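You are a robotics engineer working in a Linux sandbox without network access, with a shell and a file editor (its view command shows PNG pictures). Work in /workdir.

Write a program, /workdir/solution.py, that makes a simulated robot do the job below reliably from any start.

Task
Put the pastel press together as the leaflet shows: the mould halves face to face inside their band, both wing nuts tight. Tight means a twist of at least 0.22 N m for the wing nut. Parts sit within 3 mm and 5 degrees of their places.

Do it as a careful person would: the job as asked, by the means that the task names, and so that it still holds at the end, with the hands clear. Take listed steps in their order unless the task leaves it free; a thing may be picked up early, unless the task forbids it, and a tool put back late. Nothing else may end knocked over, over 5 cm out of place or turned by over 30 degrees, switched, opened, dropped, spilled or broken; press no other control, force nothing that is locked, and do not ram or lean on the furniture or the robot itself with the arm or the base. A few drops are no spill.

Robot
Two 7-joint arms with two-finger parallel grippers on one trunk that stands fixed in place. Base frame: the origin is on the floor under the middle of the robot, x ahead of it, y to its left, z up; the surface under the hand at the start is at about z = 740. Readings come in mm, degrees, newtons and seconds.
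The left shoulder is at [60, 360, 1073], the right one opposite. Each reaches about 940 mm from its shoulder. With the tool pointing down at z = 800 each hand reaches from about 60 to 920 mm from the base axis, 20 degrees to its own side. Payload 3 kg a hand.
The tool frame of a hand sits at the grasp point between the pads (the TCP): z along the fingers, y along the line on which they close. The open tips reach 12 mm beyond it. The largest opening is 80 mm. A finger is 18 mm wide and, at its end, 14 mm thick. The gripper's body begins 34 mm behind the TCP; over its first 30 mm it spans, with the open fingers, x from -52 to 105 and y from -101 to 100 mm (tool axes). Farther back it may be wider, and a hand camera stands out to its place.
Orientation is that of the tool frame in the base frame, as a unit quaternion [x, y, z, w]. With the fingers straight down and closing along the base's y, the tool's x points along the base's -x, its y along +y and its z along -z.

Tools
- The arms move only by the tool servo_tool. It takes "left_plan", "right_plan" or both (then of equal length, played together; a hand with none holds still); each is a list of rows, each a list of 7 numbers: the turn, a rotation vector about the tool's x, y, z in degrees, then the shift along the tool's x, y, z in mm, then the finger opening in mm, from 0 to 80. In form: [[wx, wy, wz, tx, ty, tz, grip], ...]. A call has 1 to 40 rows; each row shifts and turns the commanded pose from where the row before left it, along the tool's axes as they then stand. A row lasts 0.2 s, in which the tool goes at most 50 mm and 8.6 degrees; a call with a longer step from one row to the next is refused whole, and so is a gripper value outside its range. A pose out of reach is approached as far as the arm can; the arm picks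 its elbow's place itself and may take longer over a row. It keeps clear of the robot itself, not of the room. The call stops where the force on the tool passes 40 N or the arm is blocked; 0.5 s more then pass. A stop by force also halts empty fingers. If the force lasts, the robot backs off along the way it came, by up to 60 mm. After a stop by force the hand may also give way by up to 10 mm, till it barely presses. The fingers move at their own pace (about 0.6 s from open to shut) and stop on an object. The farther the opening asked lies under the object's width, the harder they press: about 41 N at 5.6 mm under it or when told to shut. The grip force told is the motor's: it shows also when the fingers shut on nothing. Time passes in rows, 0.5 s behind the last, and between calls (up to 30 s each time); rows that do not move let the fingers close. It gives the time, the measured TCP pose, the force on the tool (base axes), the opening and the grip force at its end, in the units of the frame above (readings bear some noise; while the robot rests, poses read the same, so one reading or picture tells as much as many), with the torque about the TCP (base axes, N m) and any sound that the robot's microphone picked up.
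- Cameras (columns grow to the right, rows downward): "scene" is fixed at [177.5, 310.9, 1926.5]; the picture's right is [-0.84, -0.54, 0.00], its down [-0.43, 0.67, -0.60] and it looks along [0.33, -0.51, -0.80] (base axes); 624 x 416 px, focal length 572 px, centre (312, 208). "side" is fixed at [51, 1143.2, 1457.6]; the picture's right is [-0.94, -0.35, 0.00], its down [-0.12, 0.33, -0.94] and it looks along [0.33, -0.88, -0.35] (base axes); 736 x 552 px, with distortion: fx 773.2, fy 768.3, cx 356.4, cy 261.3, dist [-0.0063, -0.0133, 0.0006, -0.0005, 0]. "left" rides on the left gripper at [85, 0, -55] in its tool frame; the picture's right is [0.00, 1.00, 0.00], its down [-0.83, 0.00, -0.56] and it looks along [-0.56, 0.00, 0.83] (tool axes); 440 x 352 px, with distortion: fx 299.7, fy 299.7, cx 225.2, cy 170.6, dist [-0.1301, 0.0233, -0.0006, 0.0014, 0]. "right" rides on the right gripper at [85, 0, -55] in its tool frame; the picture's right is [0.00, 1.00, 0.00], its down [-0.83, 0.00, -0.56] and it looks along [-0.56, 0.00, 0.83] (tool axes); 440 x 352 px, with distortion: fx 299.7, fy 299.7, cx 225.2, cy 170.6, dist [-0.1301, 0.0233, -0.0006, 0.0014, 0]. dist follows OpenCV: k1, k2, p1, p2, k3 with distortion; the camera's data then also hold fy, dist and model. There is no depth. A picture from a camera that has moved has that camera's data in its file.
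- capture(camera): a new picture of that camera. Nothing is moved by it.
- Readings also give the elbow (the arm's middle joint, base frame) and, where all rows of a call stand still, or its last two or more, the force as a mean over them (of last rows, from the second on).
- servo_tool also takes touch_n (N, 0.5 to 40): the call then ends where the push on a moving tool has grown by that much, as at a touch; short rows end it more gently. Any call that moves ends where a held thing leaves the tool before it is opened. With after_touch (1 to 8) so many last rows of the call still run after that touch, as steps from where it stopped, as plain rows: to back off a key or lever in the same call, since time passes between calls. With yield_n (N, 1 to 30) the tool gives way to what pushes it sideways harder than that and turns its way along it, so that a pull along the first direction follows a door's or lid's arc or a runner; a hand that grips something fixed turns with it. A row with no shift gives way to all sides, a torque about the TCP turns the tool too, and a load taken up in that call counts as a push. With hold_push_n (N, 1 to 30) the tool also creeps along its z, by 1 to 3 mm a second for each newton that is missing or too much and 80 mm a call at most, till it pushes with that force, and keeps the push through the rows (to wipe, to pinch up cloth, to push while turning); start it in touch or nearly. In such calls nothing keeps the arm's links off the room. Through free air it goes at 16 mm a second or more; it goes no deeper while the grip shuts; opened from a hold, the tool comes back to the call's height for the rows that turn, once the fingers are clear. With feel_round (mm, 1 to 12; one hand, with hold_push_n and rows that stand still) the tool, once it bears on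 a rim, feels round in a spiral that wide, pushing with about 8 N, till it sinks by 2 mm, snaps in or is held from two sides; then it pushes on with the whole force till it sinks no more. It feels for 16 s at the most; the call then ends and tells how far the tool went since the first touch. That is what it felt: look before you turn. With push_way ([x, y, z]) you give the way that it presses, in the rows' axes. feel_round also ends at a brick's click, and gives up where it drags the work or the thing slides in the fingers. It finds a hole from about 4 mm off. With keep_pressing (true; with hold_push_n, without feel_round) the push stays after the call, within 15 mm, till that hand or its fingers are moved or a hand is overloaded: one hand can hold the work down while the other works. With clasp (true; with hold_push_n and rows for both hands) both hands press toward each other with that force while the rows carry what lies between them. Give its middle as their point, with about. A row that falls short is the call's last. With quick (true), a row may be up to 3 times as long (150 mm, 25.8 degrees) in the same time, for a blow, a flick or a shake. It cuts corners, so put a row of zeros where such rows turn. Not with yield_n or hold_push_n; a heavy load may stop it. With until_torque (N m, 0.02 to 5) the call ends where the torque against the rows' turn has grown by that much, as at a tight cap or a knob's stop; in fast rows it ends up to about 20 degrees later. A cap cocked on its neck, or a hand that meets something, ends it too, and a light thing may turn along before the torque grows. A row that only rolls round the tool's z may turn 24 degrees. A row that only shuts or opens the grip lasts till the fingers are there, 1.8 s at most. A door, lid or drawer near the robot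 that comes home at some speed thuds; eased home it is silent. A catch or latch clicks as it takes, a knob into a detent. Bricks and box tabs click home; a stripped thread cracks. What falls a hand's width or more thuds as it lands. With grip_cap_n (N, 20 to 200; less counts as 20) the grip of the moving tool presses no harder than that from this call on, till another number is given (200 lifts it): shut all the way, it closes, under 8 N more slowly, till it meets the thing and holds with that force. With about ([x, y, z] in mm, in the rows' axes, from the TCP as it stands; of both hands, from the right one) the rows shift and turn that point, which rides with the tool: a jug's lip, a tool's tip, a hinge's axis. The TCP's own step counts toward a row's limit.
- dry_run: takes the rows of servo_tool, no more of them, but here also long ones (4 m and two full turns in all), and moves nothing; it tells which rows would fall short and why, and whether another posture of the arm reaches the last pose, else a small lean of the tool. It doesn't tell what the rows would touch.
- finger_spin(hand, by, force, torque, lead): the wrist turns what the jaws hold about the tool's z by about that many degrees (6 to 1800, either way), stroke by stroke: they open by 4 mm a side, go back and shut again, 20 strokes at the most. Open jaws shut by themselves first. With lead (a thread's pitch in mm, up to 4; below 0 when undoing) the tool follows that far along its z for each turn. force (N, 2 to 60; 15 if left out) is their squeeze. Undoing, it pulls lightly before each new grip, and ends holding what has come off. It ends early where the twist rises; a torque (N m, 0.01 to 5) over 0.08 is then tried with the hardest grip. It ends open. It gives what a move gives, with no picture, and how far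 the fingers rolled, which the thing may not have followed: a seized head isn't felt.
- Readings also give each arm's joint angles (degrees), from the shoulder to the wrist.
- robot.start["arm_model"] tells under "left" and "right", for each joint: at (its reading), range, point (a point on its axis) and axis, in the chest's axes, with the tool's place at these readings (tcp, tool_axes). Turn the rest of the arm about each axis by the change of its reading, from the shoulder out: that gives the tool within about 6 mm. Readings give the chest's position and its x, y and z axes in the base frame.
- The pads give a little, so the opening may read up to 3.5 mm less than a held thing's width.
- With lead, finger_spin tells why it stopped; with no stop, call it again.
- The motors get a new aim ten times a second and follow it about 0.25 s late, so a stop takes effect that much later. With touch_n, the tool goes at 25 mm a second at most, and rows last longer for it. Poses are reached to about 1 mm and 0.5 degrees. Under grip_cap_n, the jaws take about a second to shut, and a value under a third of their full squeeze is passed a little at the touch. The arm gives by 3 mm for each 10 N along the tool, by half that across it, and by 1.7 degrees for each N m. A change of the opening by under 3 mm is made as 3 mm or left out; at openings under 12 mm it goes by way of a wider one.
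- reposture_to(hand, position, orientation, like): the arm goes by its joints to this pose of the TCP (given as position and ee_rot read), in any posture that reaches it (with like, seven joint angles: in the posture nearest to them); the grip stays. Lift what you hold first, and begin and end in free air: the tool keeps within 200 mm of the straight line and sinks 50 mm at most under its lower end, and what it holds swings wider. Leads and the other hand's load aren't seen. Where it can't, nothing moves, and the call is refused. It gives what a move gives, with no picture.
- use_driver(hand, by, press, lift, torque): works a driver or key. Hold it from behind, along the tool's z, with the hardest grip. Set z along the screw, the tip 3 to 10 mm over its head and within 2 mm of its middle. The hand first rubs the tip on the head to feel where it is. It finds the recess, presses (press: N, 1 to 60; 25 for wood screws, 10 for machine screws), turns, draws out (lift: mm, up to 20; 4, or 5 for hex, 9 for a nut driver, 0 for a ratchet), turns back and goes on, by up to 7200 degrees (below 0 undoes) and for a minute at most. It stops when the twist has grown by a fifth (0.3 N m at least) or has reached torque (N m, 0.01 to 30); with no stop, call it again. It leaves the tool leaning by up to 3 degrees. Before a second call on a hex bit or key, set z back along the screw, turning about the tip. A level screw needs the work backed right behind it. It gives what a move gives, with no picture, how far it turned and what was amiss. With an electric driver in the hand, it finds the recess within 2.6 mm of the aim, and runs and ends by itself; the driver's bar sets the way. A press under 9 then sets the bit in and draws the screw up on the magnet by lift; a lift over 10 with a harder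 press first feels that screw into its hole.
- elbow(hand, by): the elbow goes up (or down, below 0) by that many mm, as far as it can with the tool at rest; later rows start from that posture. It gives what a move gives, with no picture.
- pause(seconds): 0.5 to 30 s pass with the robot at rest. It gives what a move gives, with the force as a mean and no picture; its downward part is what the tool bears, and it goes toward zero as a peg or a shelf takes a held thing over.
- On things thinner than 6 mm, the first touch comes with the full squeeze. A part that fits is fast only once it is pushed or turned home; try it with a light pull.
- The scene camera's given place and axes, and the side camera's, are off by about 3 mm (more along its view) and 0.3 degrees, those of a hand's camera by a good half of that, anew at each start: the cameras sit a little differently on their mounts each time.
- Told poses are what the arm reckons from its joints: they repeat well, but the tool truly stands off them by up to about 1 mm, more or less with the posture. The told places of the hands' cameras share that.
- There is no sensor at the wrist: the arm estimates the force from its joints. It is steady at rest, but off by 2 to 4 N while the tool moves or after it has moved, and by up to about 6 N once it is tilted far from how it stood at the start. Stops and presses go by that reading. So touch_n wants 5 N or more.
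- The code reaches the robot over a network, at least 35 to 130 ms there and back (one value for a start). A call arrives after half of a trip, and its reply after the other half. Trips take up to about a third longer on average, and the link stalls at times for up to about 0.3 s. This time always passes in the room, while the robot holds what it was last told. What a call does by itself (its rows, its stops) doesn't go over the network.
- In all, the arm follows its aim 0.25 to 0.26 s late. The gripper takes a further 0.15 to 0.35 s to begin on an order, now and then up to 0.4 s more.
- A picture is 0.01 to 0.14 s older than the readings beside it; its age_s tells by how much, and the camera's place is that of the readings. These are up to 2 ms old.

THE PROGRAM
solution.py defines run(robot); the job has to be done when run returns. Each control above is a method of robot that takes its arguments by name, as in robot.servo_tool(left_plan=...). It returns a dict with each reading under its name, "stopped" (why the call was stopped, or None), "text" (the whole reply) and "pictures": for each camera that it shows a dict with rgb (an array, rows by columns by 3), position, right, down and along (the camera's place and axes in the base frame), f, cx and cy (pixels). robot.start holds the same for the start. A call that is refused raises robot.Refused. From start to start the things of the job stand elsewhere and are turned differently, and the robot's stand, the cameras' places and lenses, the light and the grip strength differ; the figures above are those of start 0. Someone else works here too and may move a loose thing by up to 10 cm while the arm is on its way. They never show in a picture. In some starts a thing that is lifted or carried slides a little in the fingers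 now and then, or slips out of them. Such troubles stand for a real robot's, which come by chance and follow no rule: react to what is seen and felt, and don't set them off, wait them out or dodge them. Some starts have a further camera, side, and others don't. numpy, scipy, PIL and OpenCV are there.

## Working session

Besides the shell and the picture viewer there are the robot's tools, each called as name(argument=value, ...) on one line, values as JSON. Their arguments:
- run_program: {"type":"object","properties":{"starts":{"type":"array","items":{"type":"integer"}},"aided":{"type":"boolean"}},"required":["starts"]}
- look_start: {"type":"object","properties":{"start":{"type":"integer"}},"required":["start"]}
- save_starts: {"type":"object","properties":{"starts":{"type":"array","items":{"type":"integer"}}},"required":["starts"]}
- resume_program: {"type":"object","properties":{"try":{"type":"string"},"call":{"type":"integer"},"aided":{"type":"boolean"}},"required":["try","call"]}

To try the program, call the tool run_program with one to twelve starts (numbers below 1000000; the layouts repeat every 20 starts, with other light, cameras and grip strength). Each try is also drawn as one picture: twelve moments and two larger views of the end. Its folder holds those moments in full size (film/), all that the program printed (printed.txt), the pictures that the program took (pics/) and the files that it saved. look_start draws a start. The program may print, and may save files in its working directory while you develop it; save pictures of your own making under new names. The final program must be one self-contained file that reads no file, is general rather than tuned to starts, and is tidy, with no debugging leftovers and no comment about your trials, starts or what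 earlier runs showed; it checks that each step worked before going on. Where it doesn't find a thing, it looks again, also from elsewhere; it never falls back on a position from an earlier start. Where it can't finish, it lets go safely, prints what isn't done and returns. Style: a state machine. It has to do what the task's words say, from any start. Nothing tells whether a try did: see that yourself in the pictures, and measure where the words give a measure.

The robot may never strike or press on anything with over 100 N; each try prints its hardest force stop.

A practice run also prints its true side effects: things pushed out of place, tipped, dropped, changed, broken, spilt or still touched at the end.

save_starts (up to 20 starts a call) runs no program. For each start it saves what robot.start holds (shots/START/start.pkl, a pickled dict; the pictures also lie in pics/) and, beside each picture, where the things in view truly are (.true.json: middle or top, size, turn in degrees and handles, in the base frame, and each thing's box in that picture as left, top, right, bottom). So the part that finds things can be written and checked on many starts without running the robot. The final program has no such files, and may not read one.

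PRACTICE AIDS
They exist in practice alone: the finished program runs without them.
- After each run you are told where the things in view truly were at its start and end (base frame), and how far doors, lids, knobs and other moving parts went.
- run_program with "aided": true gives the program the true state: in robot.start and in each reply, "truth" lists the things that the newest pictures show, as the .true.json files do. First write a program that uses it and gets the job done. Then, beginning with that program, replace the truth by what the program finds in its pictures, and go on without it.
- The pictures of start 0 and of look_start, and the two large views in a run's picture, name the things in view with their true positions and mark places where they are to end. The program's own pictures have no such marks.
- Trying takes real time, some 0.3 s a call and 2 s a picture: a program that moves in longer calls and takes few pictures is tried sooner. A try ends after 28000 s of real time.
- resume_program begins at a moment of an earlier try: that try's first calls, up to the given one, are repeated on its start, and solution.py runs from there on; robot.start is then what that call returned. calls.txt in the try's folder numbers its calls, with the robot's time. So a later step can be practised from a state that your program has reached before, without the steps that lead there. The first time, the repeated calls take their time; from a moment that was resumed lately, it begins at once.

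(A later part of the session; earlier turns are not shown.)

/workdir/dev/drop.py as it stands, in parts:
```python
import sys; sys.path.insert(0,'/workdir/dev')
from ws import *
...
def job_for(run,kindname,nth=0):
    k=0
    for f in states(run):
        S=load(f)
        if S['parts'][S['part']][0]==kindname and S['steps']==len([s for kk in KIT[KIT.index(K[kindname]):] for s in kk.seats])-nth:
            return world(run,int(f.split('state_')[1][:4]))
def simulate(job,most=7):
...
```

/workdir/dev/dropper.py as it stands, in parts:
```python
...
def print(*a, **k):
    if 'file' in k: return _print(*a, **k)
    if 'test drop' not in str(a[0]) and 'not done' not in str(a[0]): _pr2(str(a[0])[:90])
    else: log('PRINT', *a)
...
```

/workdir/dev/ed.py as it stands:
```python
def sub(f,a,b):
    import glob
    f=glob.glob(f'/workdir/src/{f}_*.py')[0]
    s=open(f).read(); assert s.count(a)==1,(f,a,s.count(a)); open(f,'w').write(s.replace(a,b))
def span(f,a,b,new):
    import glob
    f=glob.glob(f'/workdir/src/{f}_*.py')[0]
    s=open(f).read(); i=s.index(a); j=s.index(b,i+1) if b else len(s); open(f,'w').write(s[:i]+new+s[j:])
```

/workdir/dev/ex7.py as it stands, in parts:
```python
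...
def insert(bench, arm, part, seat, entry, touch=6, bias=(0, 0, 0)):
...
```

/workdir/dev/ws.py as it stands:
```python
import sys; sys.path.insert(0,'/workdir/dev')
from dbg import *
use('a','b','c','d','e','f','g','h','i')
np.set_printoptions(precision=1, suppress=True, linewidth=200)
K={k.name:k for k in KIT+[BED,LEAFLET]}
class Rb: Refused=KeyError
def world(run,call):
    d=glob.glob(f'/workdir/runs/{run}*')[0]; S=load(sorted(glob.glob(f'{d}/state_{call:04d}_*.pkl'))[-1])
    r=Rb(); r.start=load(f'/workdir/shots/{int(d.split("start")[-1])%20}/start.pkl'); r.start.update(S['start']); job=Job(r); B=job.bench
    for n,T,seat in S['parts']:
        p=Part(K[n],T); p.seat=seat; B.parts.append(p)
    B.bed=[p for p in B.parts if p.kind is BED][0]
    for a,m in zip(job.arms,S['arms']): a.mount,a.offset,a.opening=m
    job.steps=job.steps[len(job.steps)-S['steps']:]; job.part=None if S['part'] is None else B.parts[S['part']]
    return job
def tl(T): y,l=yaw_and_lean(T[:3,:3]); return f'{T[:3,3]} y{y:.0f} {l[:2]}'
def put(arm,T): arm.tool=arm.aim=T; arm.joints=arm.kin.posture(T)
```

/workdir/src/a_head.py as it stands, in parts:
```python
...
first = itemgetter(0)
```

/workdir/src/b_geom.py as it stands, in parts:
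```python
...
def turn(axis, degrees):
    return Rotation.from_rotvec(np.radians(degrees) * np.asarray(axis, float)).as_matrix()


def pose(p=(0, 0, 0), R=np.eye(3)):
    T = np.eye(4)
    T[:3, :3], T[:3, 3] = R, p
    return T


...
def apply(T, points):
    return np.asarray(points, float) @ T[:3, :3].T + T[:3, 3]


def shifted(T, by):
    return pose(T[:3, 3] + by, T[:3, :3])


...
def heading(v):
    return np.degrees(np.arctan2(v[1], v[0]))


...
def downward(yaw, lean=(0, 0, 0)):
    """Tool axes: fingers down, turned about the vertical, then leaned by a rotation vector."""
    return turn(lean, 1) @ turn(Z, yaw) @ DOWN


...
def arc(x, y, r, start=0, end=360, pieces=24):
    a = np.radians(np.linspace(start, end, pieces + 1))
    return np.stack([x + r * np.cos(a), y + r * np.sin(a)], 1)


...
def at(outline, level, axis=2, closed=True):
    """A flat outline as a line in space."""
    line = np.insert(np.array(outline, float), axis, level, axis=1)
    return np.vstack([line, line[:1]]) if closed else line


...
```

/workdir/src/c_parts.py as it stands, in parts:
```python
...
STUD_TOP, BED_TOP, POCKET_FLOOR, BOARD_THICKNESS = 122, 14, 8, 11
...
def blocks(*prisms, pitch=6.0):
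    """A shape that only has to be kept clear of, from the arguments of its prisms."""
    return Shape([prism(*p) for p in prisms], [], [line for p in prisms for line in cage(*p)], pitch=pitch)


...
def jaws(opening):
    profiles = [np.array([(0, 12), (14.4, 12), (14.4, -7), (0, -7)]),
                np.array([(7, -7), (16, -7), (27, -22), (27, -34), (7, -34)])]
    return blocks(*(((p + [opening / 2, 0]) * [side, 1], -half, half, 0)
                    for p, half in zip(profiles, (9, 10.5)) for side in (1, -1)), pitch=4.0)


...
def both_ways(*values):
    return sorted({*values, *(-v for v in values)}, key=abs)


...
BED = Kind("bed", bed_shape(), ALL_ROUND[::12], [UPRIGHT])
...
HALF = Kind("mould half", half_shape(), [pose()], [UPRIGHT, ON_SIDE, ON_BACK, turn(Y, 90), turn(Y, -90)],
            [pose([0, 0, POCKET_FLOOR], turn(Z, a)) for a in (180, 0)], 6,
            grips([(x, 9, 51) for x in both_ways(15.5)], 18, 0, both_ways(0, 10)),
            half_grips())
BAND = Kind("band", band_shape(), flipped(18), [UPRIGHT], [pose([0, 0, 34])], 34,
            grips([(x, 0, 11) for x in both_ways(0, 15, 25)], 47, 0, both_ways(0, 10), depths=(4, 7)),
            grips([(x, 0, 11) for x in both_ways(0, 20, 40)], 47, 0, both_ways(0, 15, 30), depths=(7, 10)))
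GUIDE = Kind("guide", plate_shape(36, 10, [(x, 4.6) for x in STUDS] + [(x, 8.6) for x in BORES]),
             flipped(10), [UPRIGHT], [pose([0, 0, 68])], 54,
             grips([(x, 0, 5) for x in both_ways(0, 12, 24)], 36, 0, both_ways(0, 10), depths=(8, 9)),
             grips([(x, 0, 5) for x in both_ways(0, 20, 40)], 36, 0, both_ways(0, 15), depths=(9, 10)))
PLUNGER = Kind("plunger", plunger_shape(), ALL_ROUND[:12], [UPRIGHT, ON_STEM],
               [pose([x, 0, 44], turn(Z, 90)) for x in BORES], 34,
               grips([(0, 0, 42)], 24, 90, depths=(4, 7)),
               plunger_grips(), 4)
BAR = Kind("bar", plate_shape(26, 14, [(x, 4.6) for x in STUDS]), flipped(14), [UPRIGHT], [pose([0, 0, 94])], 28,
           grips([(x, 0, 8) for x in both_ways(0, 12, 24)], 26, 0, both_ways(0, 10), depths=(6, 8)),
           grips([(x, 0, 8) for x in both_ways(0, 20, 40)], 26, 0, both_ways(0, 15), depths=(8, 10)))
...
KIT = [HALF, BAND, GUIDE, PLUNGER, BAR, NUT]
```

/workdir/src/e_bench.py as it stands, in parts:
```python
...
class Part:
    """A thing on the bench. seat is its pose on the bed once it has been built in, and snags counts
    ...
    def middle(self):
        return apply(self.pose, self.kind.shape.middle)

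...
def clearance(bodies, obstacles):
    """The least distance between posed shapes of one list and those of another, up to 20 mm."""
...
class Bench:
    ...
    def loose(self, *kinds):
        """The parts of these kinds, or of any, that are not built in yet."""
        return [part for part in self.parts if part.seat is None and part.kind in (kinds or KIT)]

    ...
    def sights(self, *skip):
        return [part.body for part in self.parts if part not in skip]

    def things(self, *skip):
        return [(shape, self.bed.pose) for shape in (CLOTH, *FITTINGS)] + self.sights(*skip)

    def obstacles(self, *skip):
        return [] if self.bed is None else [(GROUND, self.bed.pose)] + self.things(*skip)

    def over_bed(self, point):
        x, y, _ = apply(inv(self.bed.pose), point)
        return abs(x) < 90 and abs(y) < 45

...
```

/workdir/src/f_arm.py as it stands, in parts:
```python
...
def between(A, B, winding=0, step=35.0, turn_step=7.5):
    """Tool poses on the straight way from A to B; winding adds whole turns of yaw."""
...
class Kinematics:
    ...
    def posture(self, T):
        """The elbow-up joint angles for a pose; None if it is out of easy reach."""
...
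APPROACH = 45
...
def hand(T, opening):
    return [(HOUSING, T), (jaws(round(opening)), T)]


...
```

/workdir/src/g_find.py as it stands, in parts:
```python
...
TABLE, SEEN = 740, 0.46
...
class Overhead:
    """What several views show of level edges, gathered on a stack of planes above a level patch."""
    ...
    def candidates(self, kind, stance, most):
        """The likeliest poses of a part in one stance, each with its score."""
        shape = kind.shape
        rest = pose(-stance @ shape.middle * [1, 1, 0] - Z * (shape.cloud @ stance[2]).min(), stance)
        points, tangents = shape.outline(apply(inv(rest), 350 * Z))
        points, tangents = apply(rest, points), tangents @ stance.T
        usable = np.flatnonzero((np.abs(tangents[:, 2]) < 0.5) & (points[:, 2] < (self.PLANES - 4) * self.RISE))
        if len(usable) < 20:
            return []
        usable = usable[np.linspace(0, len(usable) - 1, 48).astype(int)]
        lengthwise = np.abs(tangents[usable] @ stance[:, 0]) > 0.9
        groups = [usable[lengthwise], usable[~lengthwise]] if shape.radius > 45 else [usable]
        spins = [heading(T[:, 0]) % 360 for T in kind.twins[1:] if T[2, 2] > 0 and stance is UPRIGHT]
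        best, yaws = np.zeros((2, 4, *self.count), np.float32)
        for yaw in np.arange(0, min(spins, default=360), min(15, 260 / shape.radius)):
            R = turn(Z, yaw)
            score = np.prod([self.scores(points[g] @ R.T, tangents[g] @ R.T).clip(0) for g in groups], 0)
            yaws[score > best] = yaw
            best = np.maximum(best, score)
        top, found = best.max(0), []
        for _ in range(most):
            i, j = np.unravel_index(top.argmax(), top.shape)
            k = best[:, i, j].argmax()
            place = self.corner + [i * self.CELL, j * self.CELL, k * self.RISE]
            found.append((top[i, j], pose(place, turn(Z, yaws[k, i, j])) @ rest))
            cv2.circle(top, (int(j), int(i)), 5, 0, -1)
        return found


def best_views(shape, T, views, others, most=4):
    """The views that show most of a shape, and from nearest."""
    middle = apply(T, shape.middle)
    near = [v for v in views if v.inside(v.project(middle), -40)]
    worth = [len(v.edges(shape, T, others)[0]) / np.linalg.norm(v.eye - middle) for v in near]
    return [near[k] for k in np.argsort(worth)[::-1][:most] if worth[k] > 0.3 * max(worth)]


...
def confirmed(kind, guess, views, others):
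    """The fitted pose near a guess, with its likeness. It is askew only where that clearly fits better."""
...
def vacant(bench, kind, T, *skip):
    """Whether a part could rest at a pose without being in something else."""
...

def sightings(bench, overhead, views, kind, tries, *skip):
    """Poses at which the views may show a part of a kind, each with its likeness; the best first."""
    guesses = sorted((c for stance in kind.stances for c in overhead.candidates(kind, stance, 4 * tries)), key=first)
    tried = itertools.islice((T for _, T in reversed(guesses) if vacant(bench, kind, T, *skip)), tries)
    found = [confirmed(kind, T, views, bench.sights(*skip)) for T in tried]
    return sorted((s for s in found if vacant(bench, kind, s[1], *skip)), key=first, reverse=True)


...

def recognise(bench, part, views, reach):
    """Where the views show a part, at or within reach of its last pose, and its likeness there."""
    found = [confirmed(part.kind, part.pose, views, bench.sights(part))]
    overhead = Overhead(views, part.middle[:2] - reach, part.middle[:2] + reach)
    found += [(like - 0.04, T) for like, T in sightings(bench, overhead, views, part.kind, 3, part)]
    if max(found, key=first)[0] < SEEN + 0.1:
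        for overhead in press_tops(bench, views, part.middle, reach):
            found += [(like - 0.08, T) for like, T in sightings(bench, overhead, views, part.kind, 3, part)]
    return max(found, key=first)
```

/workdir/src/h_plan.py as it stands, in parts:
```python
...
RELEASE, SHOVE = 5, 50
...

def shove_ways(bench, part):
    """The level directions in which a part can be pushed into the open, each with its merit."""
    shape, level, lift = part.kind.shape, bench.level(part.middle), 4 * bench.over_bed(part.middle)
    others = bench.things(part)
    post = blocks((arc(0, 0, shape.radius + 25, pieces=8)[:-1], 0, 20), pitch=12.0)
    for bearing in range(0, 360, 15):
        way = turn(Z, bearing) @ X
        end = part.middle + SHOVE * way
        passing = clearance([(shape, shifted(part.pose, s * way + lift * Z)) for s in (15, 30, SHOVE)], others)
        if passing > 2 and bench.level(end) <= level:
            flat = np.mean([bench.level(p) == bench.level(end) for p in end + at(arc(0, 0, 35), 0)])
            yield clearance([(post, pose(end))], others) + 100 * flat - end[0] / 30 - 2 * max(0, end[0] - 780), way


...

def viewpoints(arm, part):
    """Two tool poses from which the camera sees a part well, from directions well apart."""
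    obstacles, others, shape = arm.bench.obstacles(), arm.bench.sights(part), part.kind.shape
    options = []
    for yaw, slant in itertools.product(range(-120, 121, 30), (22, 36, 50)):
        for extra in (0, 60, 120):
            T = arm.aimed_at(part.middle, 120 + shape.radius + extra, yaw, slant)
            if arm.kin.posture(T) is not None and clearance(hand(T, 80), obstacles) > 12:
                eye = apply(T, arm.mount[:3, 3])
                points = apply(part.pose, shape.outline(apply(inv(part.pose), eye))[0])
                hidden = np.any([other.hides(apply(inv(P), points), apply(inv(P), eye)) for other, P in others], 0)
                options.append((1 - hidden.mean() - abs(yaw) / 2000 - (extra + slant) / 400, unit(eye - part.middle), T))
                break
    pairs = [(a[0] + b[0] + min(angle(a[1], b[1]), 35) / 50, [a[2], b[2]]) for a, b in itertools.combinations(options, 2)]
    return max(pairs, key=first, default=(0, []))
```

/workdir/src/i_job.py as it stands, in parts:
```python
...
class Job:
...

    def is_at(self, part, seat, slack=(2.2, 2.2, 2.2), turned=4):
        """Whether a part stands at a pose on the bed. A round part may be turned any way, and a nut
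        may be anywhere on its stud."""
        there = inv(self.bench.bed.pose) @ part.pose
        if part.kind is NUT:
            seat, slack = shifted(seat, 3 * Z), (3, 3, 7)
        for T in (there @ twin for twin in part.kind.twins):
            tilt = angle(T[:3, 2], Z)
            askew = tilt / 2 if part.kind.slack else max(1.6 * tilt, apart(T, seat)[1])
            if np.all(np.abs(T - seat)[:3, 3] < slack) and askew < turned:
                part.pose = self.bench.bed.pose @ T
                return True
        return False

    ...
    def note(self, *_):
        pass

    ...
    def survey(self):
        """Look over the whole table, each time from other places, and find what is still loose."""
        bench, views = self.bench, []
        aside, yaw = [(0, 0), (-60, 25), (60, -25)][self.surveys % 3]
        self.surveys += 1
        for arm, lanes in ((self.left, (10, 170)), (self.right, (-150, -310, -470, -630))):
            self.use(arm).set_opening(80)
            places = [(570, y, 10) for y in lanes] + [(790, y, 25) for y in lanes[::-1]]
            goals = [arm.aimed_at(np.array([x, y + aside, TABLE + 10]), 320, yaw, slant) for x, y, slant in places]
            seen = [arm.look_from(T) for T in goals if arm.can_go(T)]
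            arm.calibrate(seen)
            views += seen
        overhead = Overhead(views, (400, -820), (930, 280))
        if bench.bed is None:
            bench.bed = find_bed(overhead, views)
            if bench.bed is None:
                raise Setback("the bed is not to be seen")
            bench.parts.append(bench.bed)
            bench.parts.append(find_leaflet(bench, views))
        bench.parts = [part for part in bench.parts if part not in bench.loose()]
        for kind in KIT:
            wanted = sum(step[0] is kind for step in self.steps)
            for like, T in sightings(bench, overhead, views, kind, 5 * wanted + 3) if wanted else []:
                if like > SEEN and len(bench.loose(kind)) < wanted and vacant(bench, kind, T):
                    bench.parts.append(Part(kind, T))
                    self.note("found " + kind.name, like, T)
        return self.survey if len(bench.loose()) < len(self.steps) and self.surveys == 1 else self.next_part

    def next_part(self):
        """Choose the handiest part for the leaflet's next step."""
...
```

View /workdir/tmp/m.png

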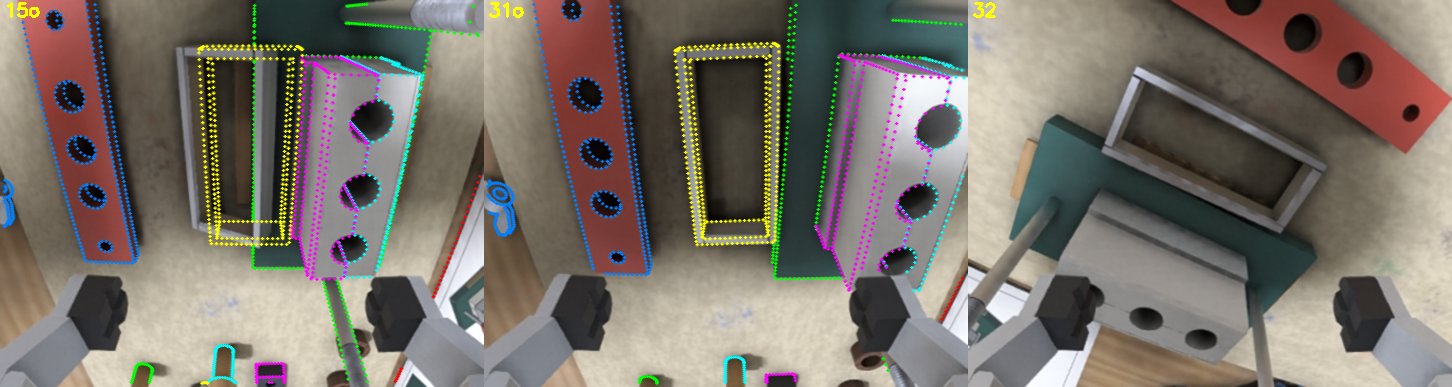

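```bash
cd /workdir && python3 - <<'E'
import sys; sys.path.insert(0,'/workdir/dev')
from ed import *
sub('g','np.abs(tangents[:, 2]) < 0.5) &','np.abs(tangents[:, 2]) < 0.51) &')
span('g','def sightings(','def recognise(','''def sightings(bench, overheads, views, kind, stances, tries, *skip):
    """Poses at which the views may show a part of a kind, each with its likeness; the best first."""
    guesses = sorted((guess for overhead in overheads for stance in stances
                      for guess in overhead.candidates(kind, stance, 4 * tries)), key=first, reverse=True)
    tried = itertools.islice((T for _, T in guesses if vacant(bench, kind, T, *skip)), tries)
    found = [confirmed(kind, T, views, bench.sights(*skip)) for T in tried]
    return sorted((s for s in found if vacant(bench, kind, s[1], *skip)), key=first, reverse=True)


def odd_sightings(bench, overhead, views, kind, *skip):
    """Sightings of a part that has fallen against something, on its edge or onto the press."""
    leanings = [turn(X, a) for a in {HALF.name: both_ways(30, 60)}.get(kind.name, (30, 60, 90)) if not kind.slack]
    found = sightings(bench, [overhead], views, kind, leanings, 4, *skip)
    if best_views(BED.shape, bench.bed.pose, views, ()):
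        corners = bench.bed.middle[:2] + [[-55, -95], [55, 95]]
        storeys = [Overhead(views, *corners, bench.bed.pose[2, 3] + z) for z in range(12, STUD_TOP, 22)]
        found += sightings(bench, storeys, views, kind, kind.stances + leanings, 8, *skip)
    return sorted(((like - 0.06, T) for like, T in found), key=first, reverse=True)


''')
span('g','''    found += [(like - 0.04, T) for like, T in sightings(bench, overhead''','''    return max(found, key=first)''','''    found += [(like - 0.04, T) for like, T in sightings(bench, [overhead], views, part.kind, part.kind.stances, 3, part)]
    if max(found, key=first)[0] < SEEN + 0.1:
        found += odd_sightings(bench, overhead, views, part.kind, part)
''')
span('i','''            wanted = sum(step[0] is kind for step in self.steps)''','''        return self.survey if len(''','''            wanted = sum(step[0] is kind for step in self.steps)
            if wanted:
                self.enter(kind, wanted, sightings(bench, [overhead], views, kind, kind.stances, 5 * wanted + 3))
        for kind in KIT if self.surveys > 1 else ():
            wanted = sum(step[0] is kind for step in self.steps)
            if len(bench.loose(kind)) < wanted:
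                self.enter(kind, wanted, odd_sightings(bench, overhead, views, kind))
''')
sub('i','''    def is_at(self,''','''    def enter(self, kind, wanted, found):
        """Put the sure ones of some sightings on the bench's list."""
        for like, T in found:
            if like > SEEN and len(self.bench.loose(kind)) < wanted and vacant(self.bench, kind, T):
                self.bench.parts.append(Part(kind, T))
                self.note("found " + kind.name, like, T)

    def is_at(self,''')
span('h','def shove_ways(','def viewpoints(','''def on_edge(part):
    return part.kind in (BAND, GUIDE, BAR) and part.tilt > 50


def shove_ways(bench, part):
    """The level directions in which a part can be pushed into the open or off its edge, with their merits."""
    shape, level, lift = part.kind.shape, bench.level(part.middle), 4 * bench.over_bed(part.middle)
    others = bench.things(part)
    post = blocks((arc(0, 0, shape.radius + 25, pieces=8)[:-1], 0, 20), pitch=12.0)
    needed = [min(2, clearance([(shape, shifted(part.pose, lift * Z))], [other]) - 2) for other in others]
    for bearing in range(0, 360, 15):
        way = turn(Z, bearing) @ X
        end, passing = part.middle + SHOVE * way, [(shape, shifted(part.pose, s * way + lift * Z)) for s in (15, 30, SHOVE)]
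        if bench.level(end) <= level and all(clearance(passing, [other]) > room for other, room in zip(others, needed)):
            flat = np.mean([bench.level(p) == bench.level(end) for p in end + at(arc(0, 0, 35), 0)])
            away = np.linalg.norm(end - bench.bed.middle) - np.linalg.norm(part.middle - bench.bed.middle)
            tipping = on_edge(part) * np.linalg.norm(np.cross(way, part.pose[:3, 0]))
            yield (clearance([(post, pose(end))], others) + 100 * (flat + tipping) + away / 3 * (shape.radius > 45)
                   - end[0] / 30 - 2 * max(0, end[0] - 780)), way


def shove_start(bench, part, way, aside, rise, R):
    """Where shut fingers, turned by R, stand before they push a part; None if they would miss it."""
    cloud, tips, across = apply(part.pose, part.kind.shape.cloud), jaws(0).cloud @ R.T, np.cross(Z, way)
    bottom = tips[:, 2].min()
    low = tips[tips[:, 2] < bottom + 5]
    line = part.middle + aside * across
    floor = rise + max(bench.level(line + s * way + side * across)
                       for s in (-15 - part.kind.shape.radius, 0, SHOVE) for side in (-12, 12))
    met = cloud[(np.abs((cloud - line) @ across) < np.ptp(low @ across) / 2) & (cloud[:, 2] > floor + 1)]
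    if len(met) < 3:
        return None
    behind = ((met - line) @ way).min() - (low @ way).max() - 7
    return pose(line * [1, 1, 0] + behind * way - (low.mean(0) @ across) * across + (floor - bottom) * Z, R)


def shove(arms, part):
    """A straight push with shut fingers that takes a low part into the open, or tips a flat one off
    its edge: the arm, the start and the end; or None."""
    bench = arms[0].bench
    heights = apply(part.pose, part.kind.shape.cloud)[:, 2] - bench.level(part.middle)
    if np.ptp(heights) > 35 and part.kind is PLUNGER:
        return None
    rises = [heights.max() - 6] * on_edge(part) + [max(0, heights.min() - 14) + rise for rise in (2, 9)]
    leans = [(a, b, 0) for a in both_ways(0, 15, 30) for b in both_ways(0, 20)]
    options = [(abs(aside) + np.linalg.norm(lean) / 3 + spin % 180 / 18 + 25 * k - merit, way, aside, rise,
                turn(Z, heading(way)) @ downward(spin, lean))
               for merit, way in sorted(shove_ways(bench, part), key=first)[-14:] for k, rise in enumerate(rises)
               for aside, lean, spin in itertools.product(both_ways(0, 9, 18), leans, range(0, 360, 90))]
    for _, way, aside, rise, R in sorted(options, key=first):
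        A = shove_start(bench, part, way, aside, rise, R)
        if A is None or clearance(hand(A, 0) + hand(shifted(A, 25 * Z), 0), bench.obstacles()) < 1.5:
            continue
        B = shifted(A, SHOVE * way)
        if clearance([b for T in between(A, B, step=17) for b in hand(T, 0)], bench.obstacles(part)) > 1.5:
            for arm in arms:
                if all(arm.kin.posture(T) is not None for T in (A, B, shifted(A, APPROACH * Z))):
                    return arm, A, B
    return None


''')
E
cat > tmp/x.py <<'E'
import sys; sys.path.insert(0,'/workdir/dev')
from drop import *
job=world('033_start30',119); B=job.bench; part=job.part
t=time.time(); print(simulate(job),time.time()-t)
for kn,ys in (('band',(-80,-95)),('guide',(-62,-76,-95,-110)),('bar',(-58,-72,-90,-112))):
  for y in ys:
    job=job_for('028_start30',kn); B=job.bench; part=job.part
    part.pose=B.bed.pose@pose([2,y,0]); 
    if clearance([part.body],B.things(part))<0: part.pose=B.bed.pose@pose([2,y,5],turn(X,16))
    t=time.time(); print(kn,y,simulate(job),round(time.time()-t))
E
python3 tmp/x.py
```

```text
Traceback (most recent call last):
  File "/workdir/tmp/x.py", line 4, in <module>
    t=time.time(); print(simulate(job),time.time()-t)
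                         ~~~~~~~~^^^^^
  File "/workdir/dev/drop.py", line 22, in simulate
    p=shove(job.arms,part)
  File "/workdir/src/h_plan.py", line 220, in shove
    rises = [heights.max() - 6] * on_edge(part) + [max(0, heights.min() - 14) + rise for rise in (2, 9)]
            ~~~~~~~~~~~~~~~~~~~~^~~~~~~~~~~~~~~
TypeError: can't multiply sequence by non-int of type 'numpy.bool'
```

```bash
cd /workdir && python3 - <<'E'
import sys; sys.path.insert(0,'/workdir/dev')
from ed import *
sub('h','''    if np.ptp(heights) > 35 and part.kind is PLUNGER:
        return None
    rises = [heights.max() - 6] * on_edge(part) + [max(0, heights.min() - 14) + rise for rise in (2, 9)]
''','''    rises = [heights.max() - 6] if on_edge(part) else []
    rises += [max(0, heights.min() - 1) + rise for rise in (2, 9)]
''')
sub('h','''takes a low part into the open, or tips a flat one off
    its edge: the arm''','''takes a part into the open, or tips a flat one off
    its edge: the arm''')
E
python3 tmp/x.py
```

```text
(' P-120 P-90 rU4>0 OK', True) 28.908300399780273
band -80 (' P-90 P-90 rU0>0 OK', True) 25
band -95 (' P-90 P-90 rU0>0 OK', True) 24
guide -62 (' P-120 P-120 P-90 P-90 P90 P-90 P90 LOOP', False) 69
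guide -76 (' P-105 P-90 rU0>0 OK', True) 26
guide -95 (' P-105 P-90 OK', True) 20
guide -110 (' P-90 rU0>0 OK', True) 20
bar -58 (' P180 P-105 rU16>0 OK', True) 32
bar -72 (' P-105 P-90 OK', True) 28
bar -90 (' P-90 P-90 OK', True) 24
bar -112 (' P-90 P-90 OK', True) 26
```

```bash
cd /workdir && wc -l src/*.py && ls dev tmp | head -80 && cat dev/mk.sh dev/dropper.py tmp/d.py
```

```text
   18 src/a_head.py
  189 src/b_geom.py
  203 src/c_parts.py
  209 src/d_view.py
   95 src/e_bench.py
  254 src/f_arm.py
  163 src/g_find.py
  251 src/h_plan.py
  490 src/i_job.py
 1872 total
dev:
arm0.py
chk.py
dbg.py
det.py
det2.py
det3.py
dims.py
drop.py
dropper.py
ed.py
ex1.py
ex10.py
ex11.py
ex12.py
ex13.py
ex14.py
ex2.py
ex3.py
ex4.py
ex5.py
ex6.py
ex7.py
ex8.py
ex9.py
fing.py
geo.py
hull.py
lg.sh
lib0.py
log.py
mk.sh
models.py
mont.py
plan.py
show.py
st.py
sum.sh
t1.py
ws.py

tmp:
a.txt
b.txt
bed.py
bed2.py
bed3.py
d.py
dm.py
finger_lines.npy
found203.pkl
found205.pkl
found208.pkl
found209.pkl
found210.pkl
found211.pkl
found212.pkl
found213.pkl
found214.pkl
found215.pkl
found217.pkl
found218.pkl
frames.pkl
hand.py
lay.py
log.txt
m.png
m1.png
m2.png
m3.png
o1
o2
pl.py
q.py
slips.py
src_bak1
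src_bak2
src_bak3
src_bak4
state.py
#!/bin/bash
cd /workdir; cat src/[a-z]_*.py "$@" > solution.py; python3 -c "import ast;ast.parse(open('solution.py').read())"

# practice only: let a carried part go on purpose, to exercise the recovery
MOST_SETBACKS = 60; MOST_ROUNDS = 60
_tr = Arm.travel
def _dropping(self, goal):
    if self.held and DROPS:
        part = next(iter(self.held)); B = inv(self.bench.bed.pose)
        end = B @ goal @ self.held[part]
        if DROPS[0][0] == part.kind.name and abs(end[1, 3]) < 25 and abs(end[0, 3]) < 80:
            y = DROPS.pop(0)[1]
            self.aim = pose(self.tool[:3, 3], self.aim[:3, :3])
            path = self.route(goal); path = [T for a, b in zip(path, path[1:]) for T in between(a, b, step=4)]
            k = int(np.argmin([abs((B @ T @ self.held[part])[1, 3] - y) for T in path]))
            self.servo(path[k % 4:k + 1:4] + [path[k]])
            self.opening = min(80, self.gap + 12); self.servo([self.aim] * 2)
            self.opening = 0; self.servo([self.aim] * 4)
            log('NOTE DROPPED', part.kind.name, pfmt(B @ part.pose))
            raise Setback('test drop')
    return _tr(self, goal)
Arm.travel = _dropping
_pr2 = print
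def print(*a, **k):
    if 'file' in k: return _print(*a, **k)
    if 'test drop' not in str(a[0]) and 'not done' not in str(a[0]): _pr2(str(a[0])[:90])
    else: log('PRINT', *a)
Job.run_down = lambda self: None
def _nosurvey(self): log('STATE survey call', _N[1]); return None
_nosurvey.__name__ = 'survey'
if not globals().get('SURVEY'): Job.survey = _nosurvey
_push = Job.push
def _push2(self):
    if self.part.snags > 1: return None
    return _push(self)
_push2.__name__ = 'push'; Job.push = _push2

DROPS = [("band", -65), ("band", -48), ("band", -35), ("band", -22), ("band", -10), ("guide", -55), ("guide", -32), ("guide", -18), ("guide", -6), ("plunger", -40), ("plunger", -22), ("plunger", -8), ("bar", -50), ("bar", -25), ("bar", -8)]
```

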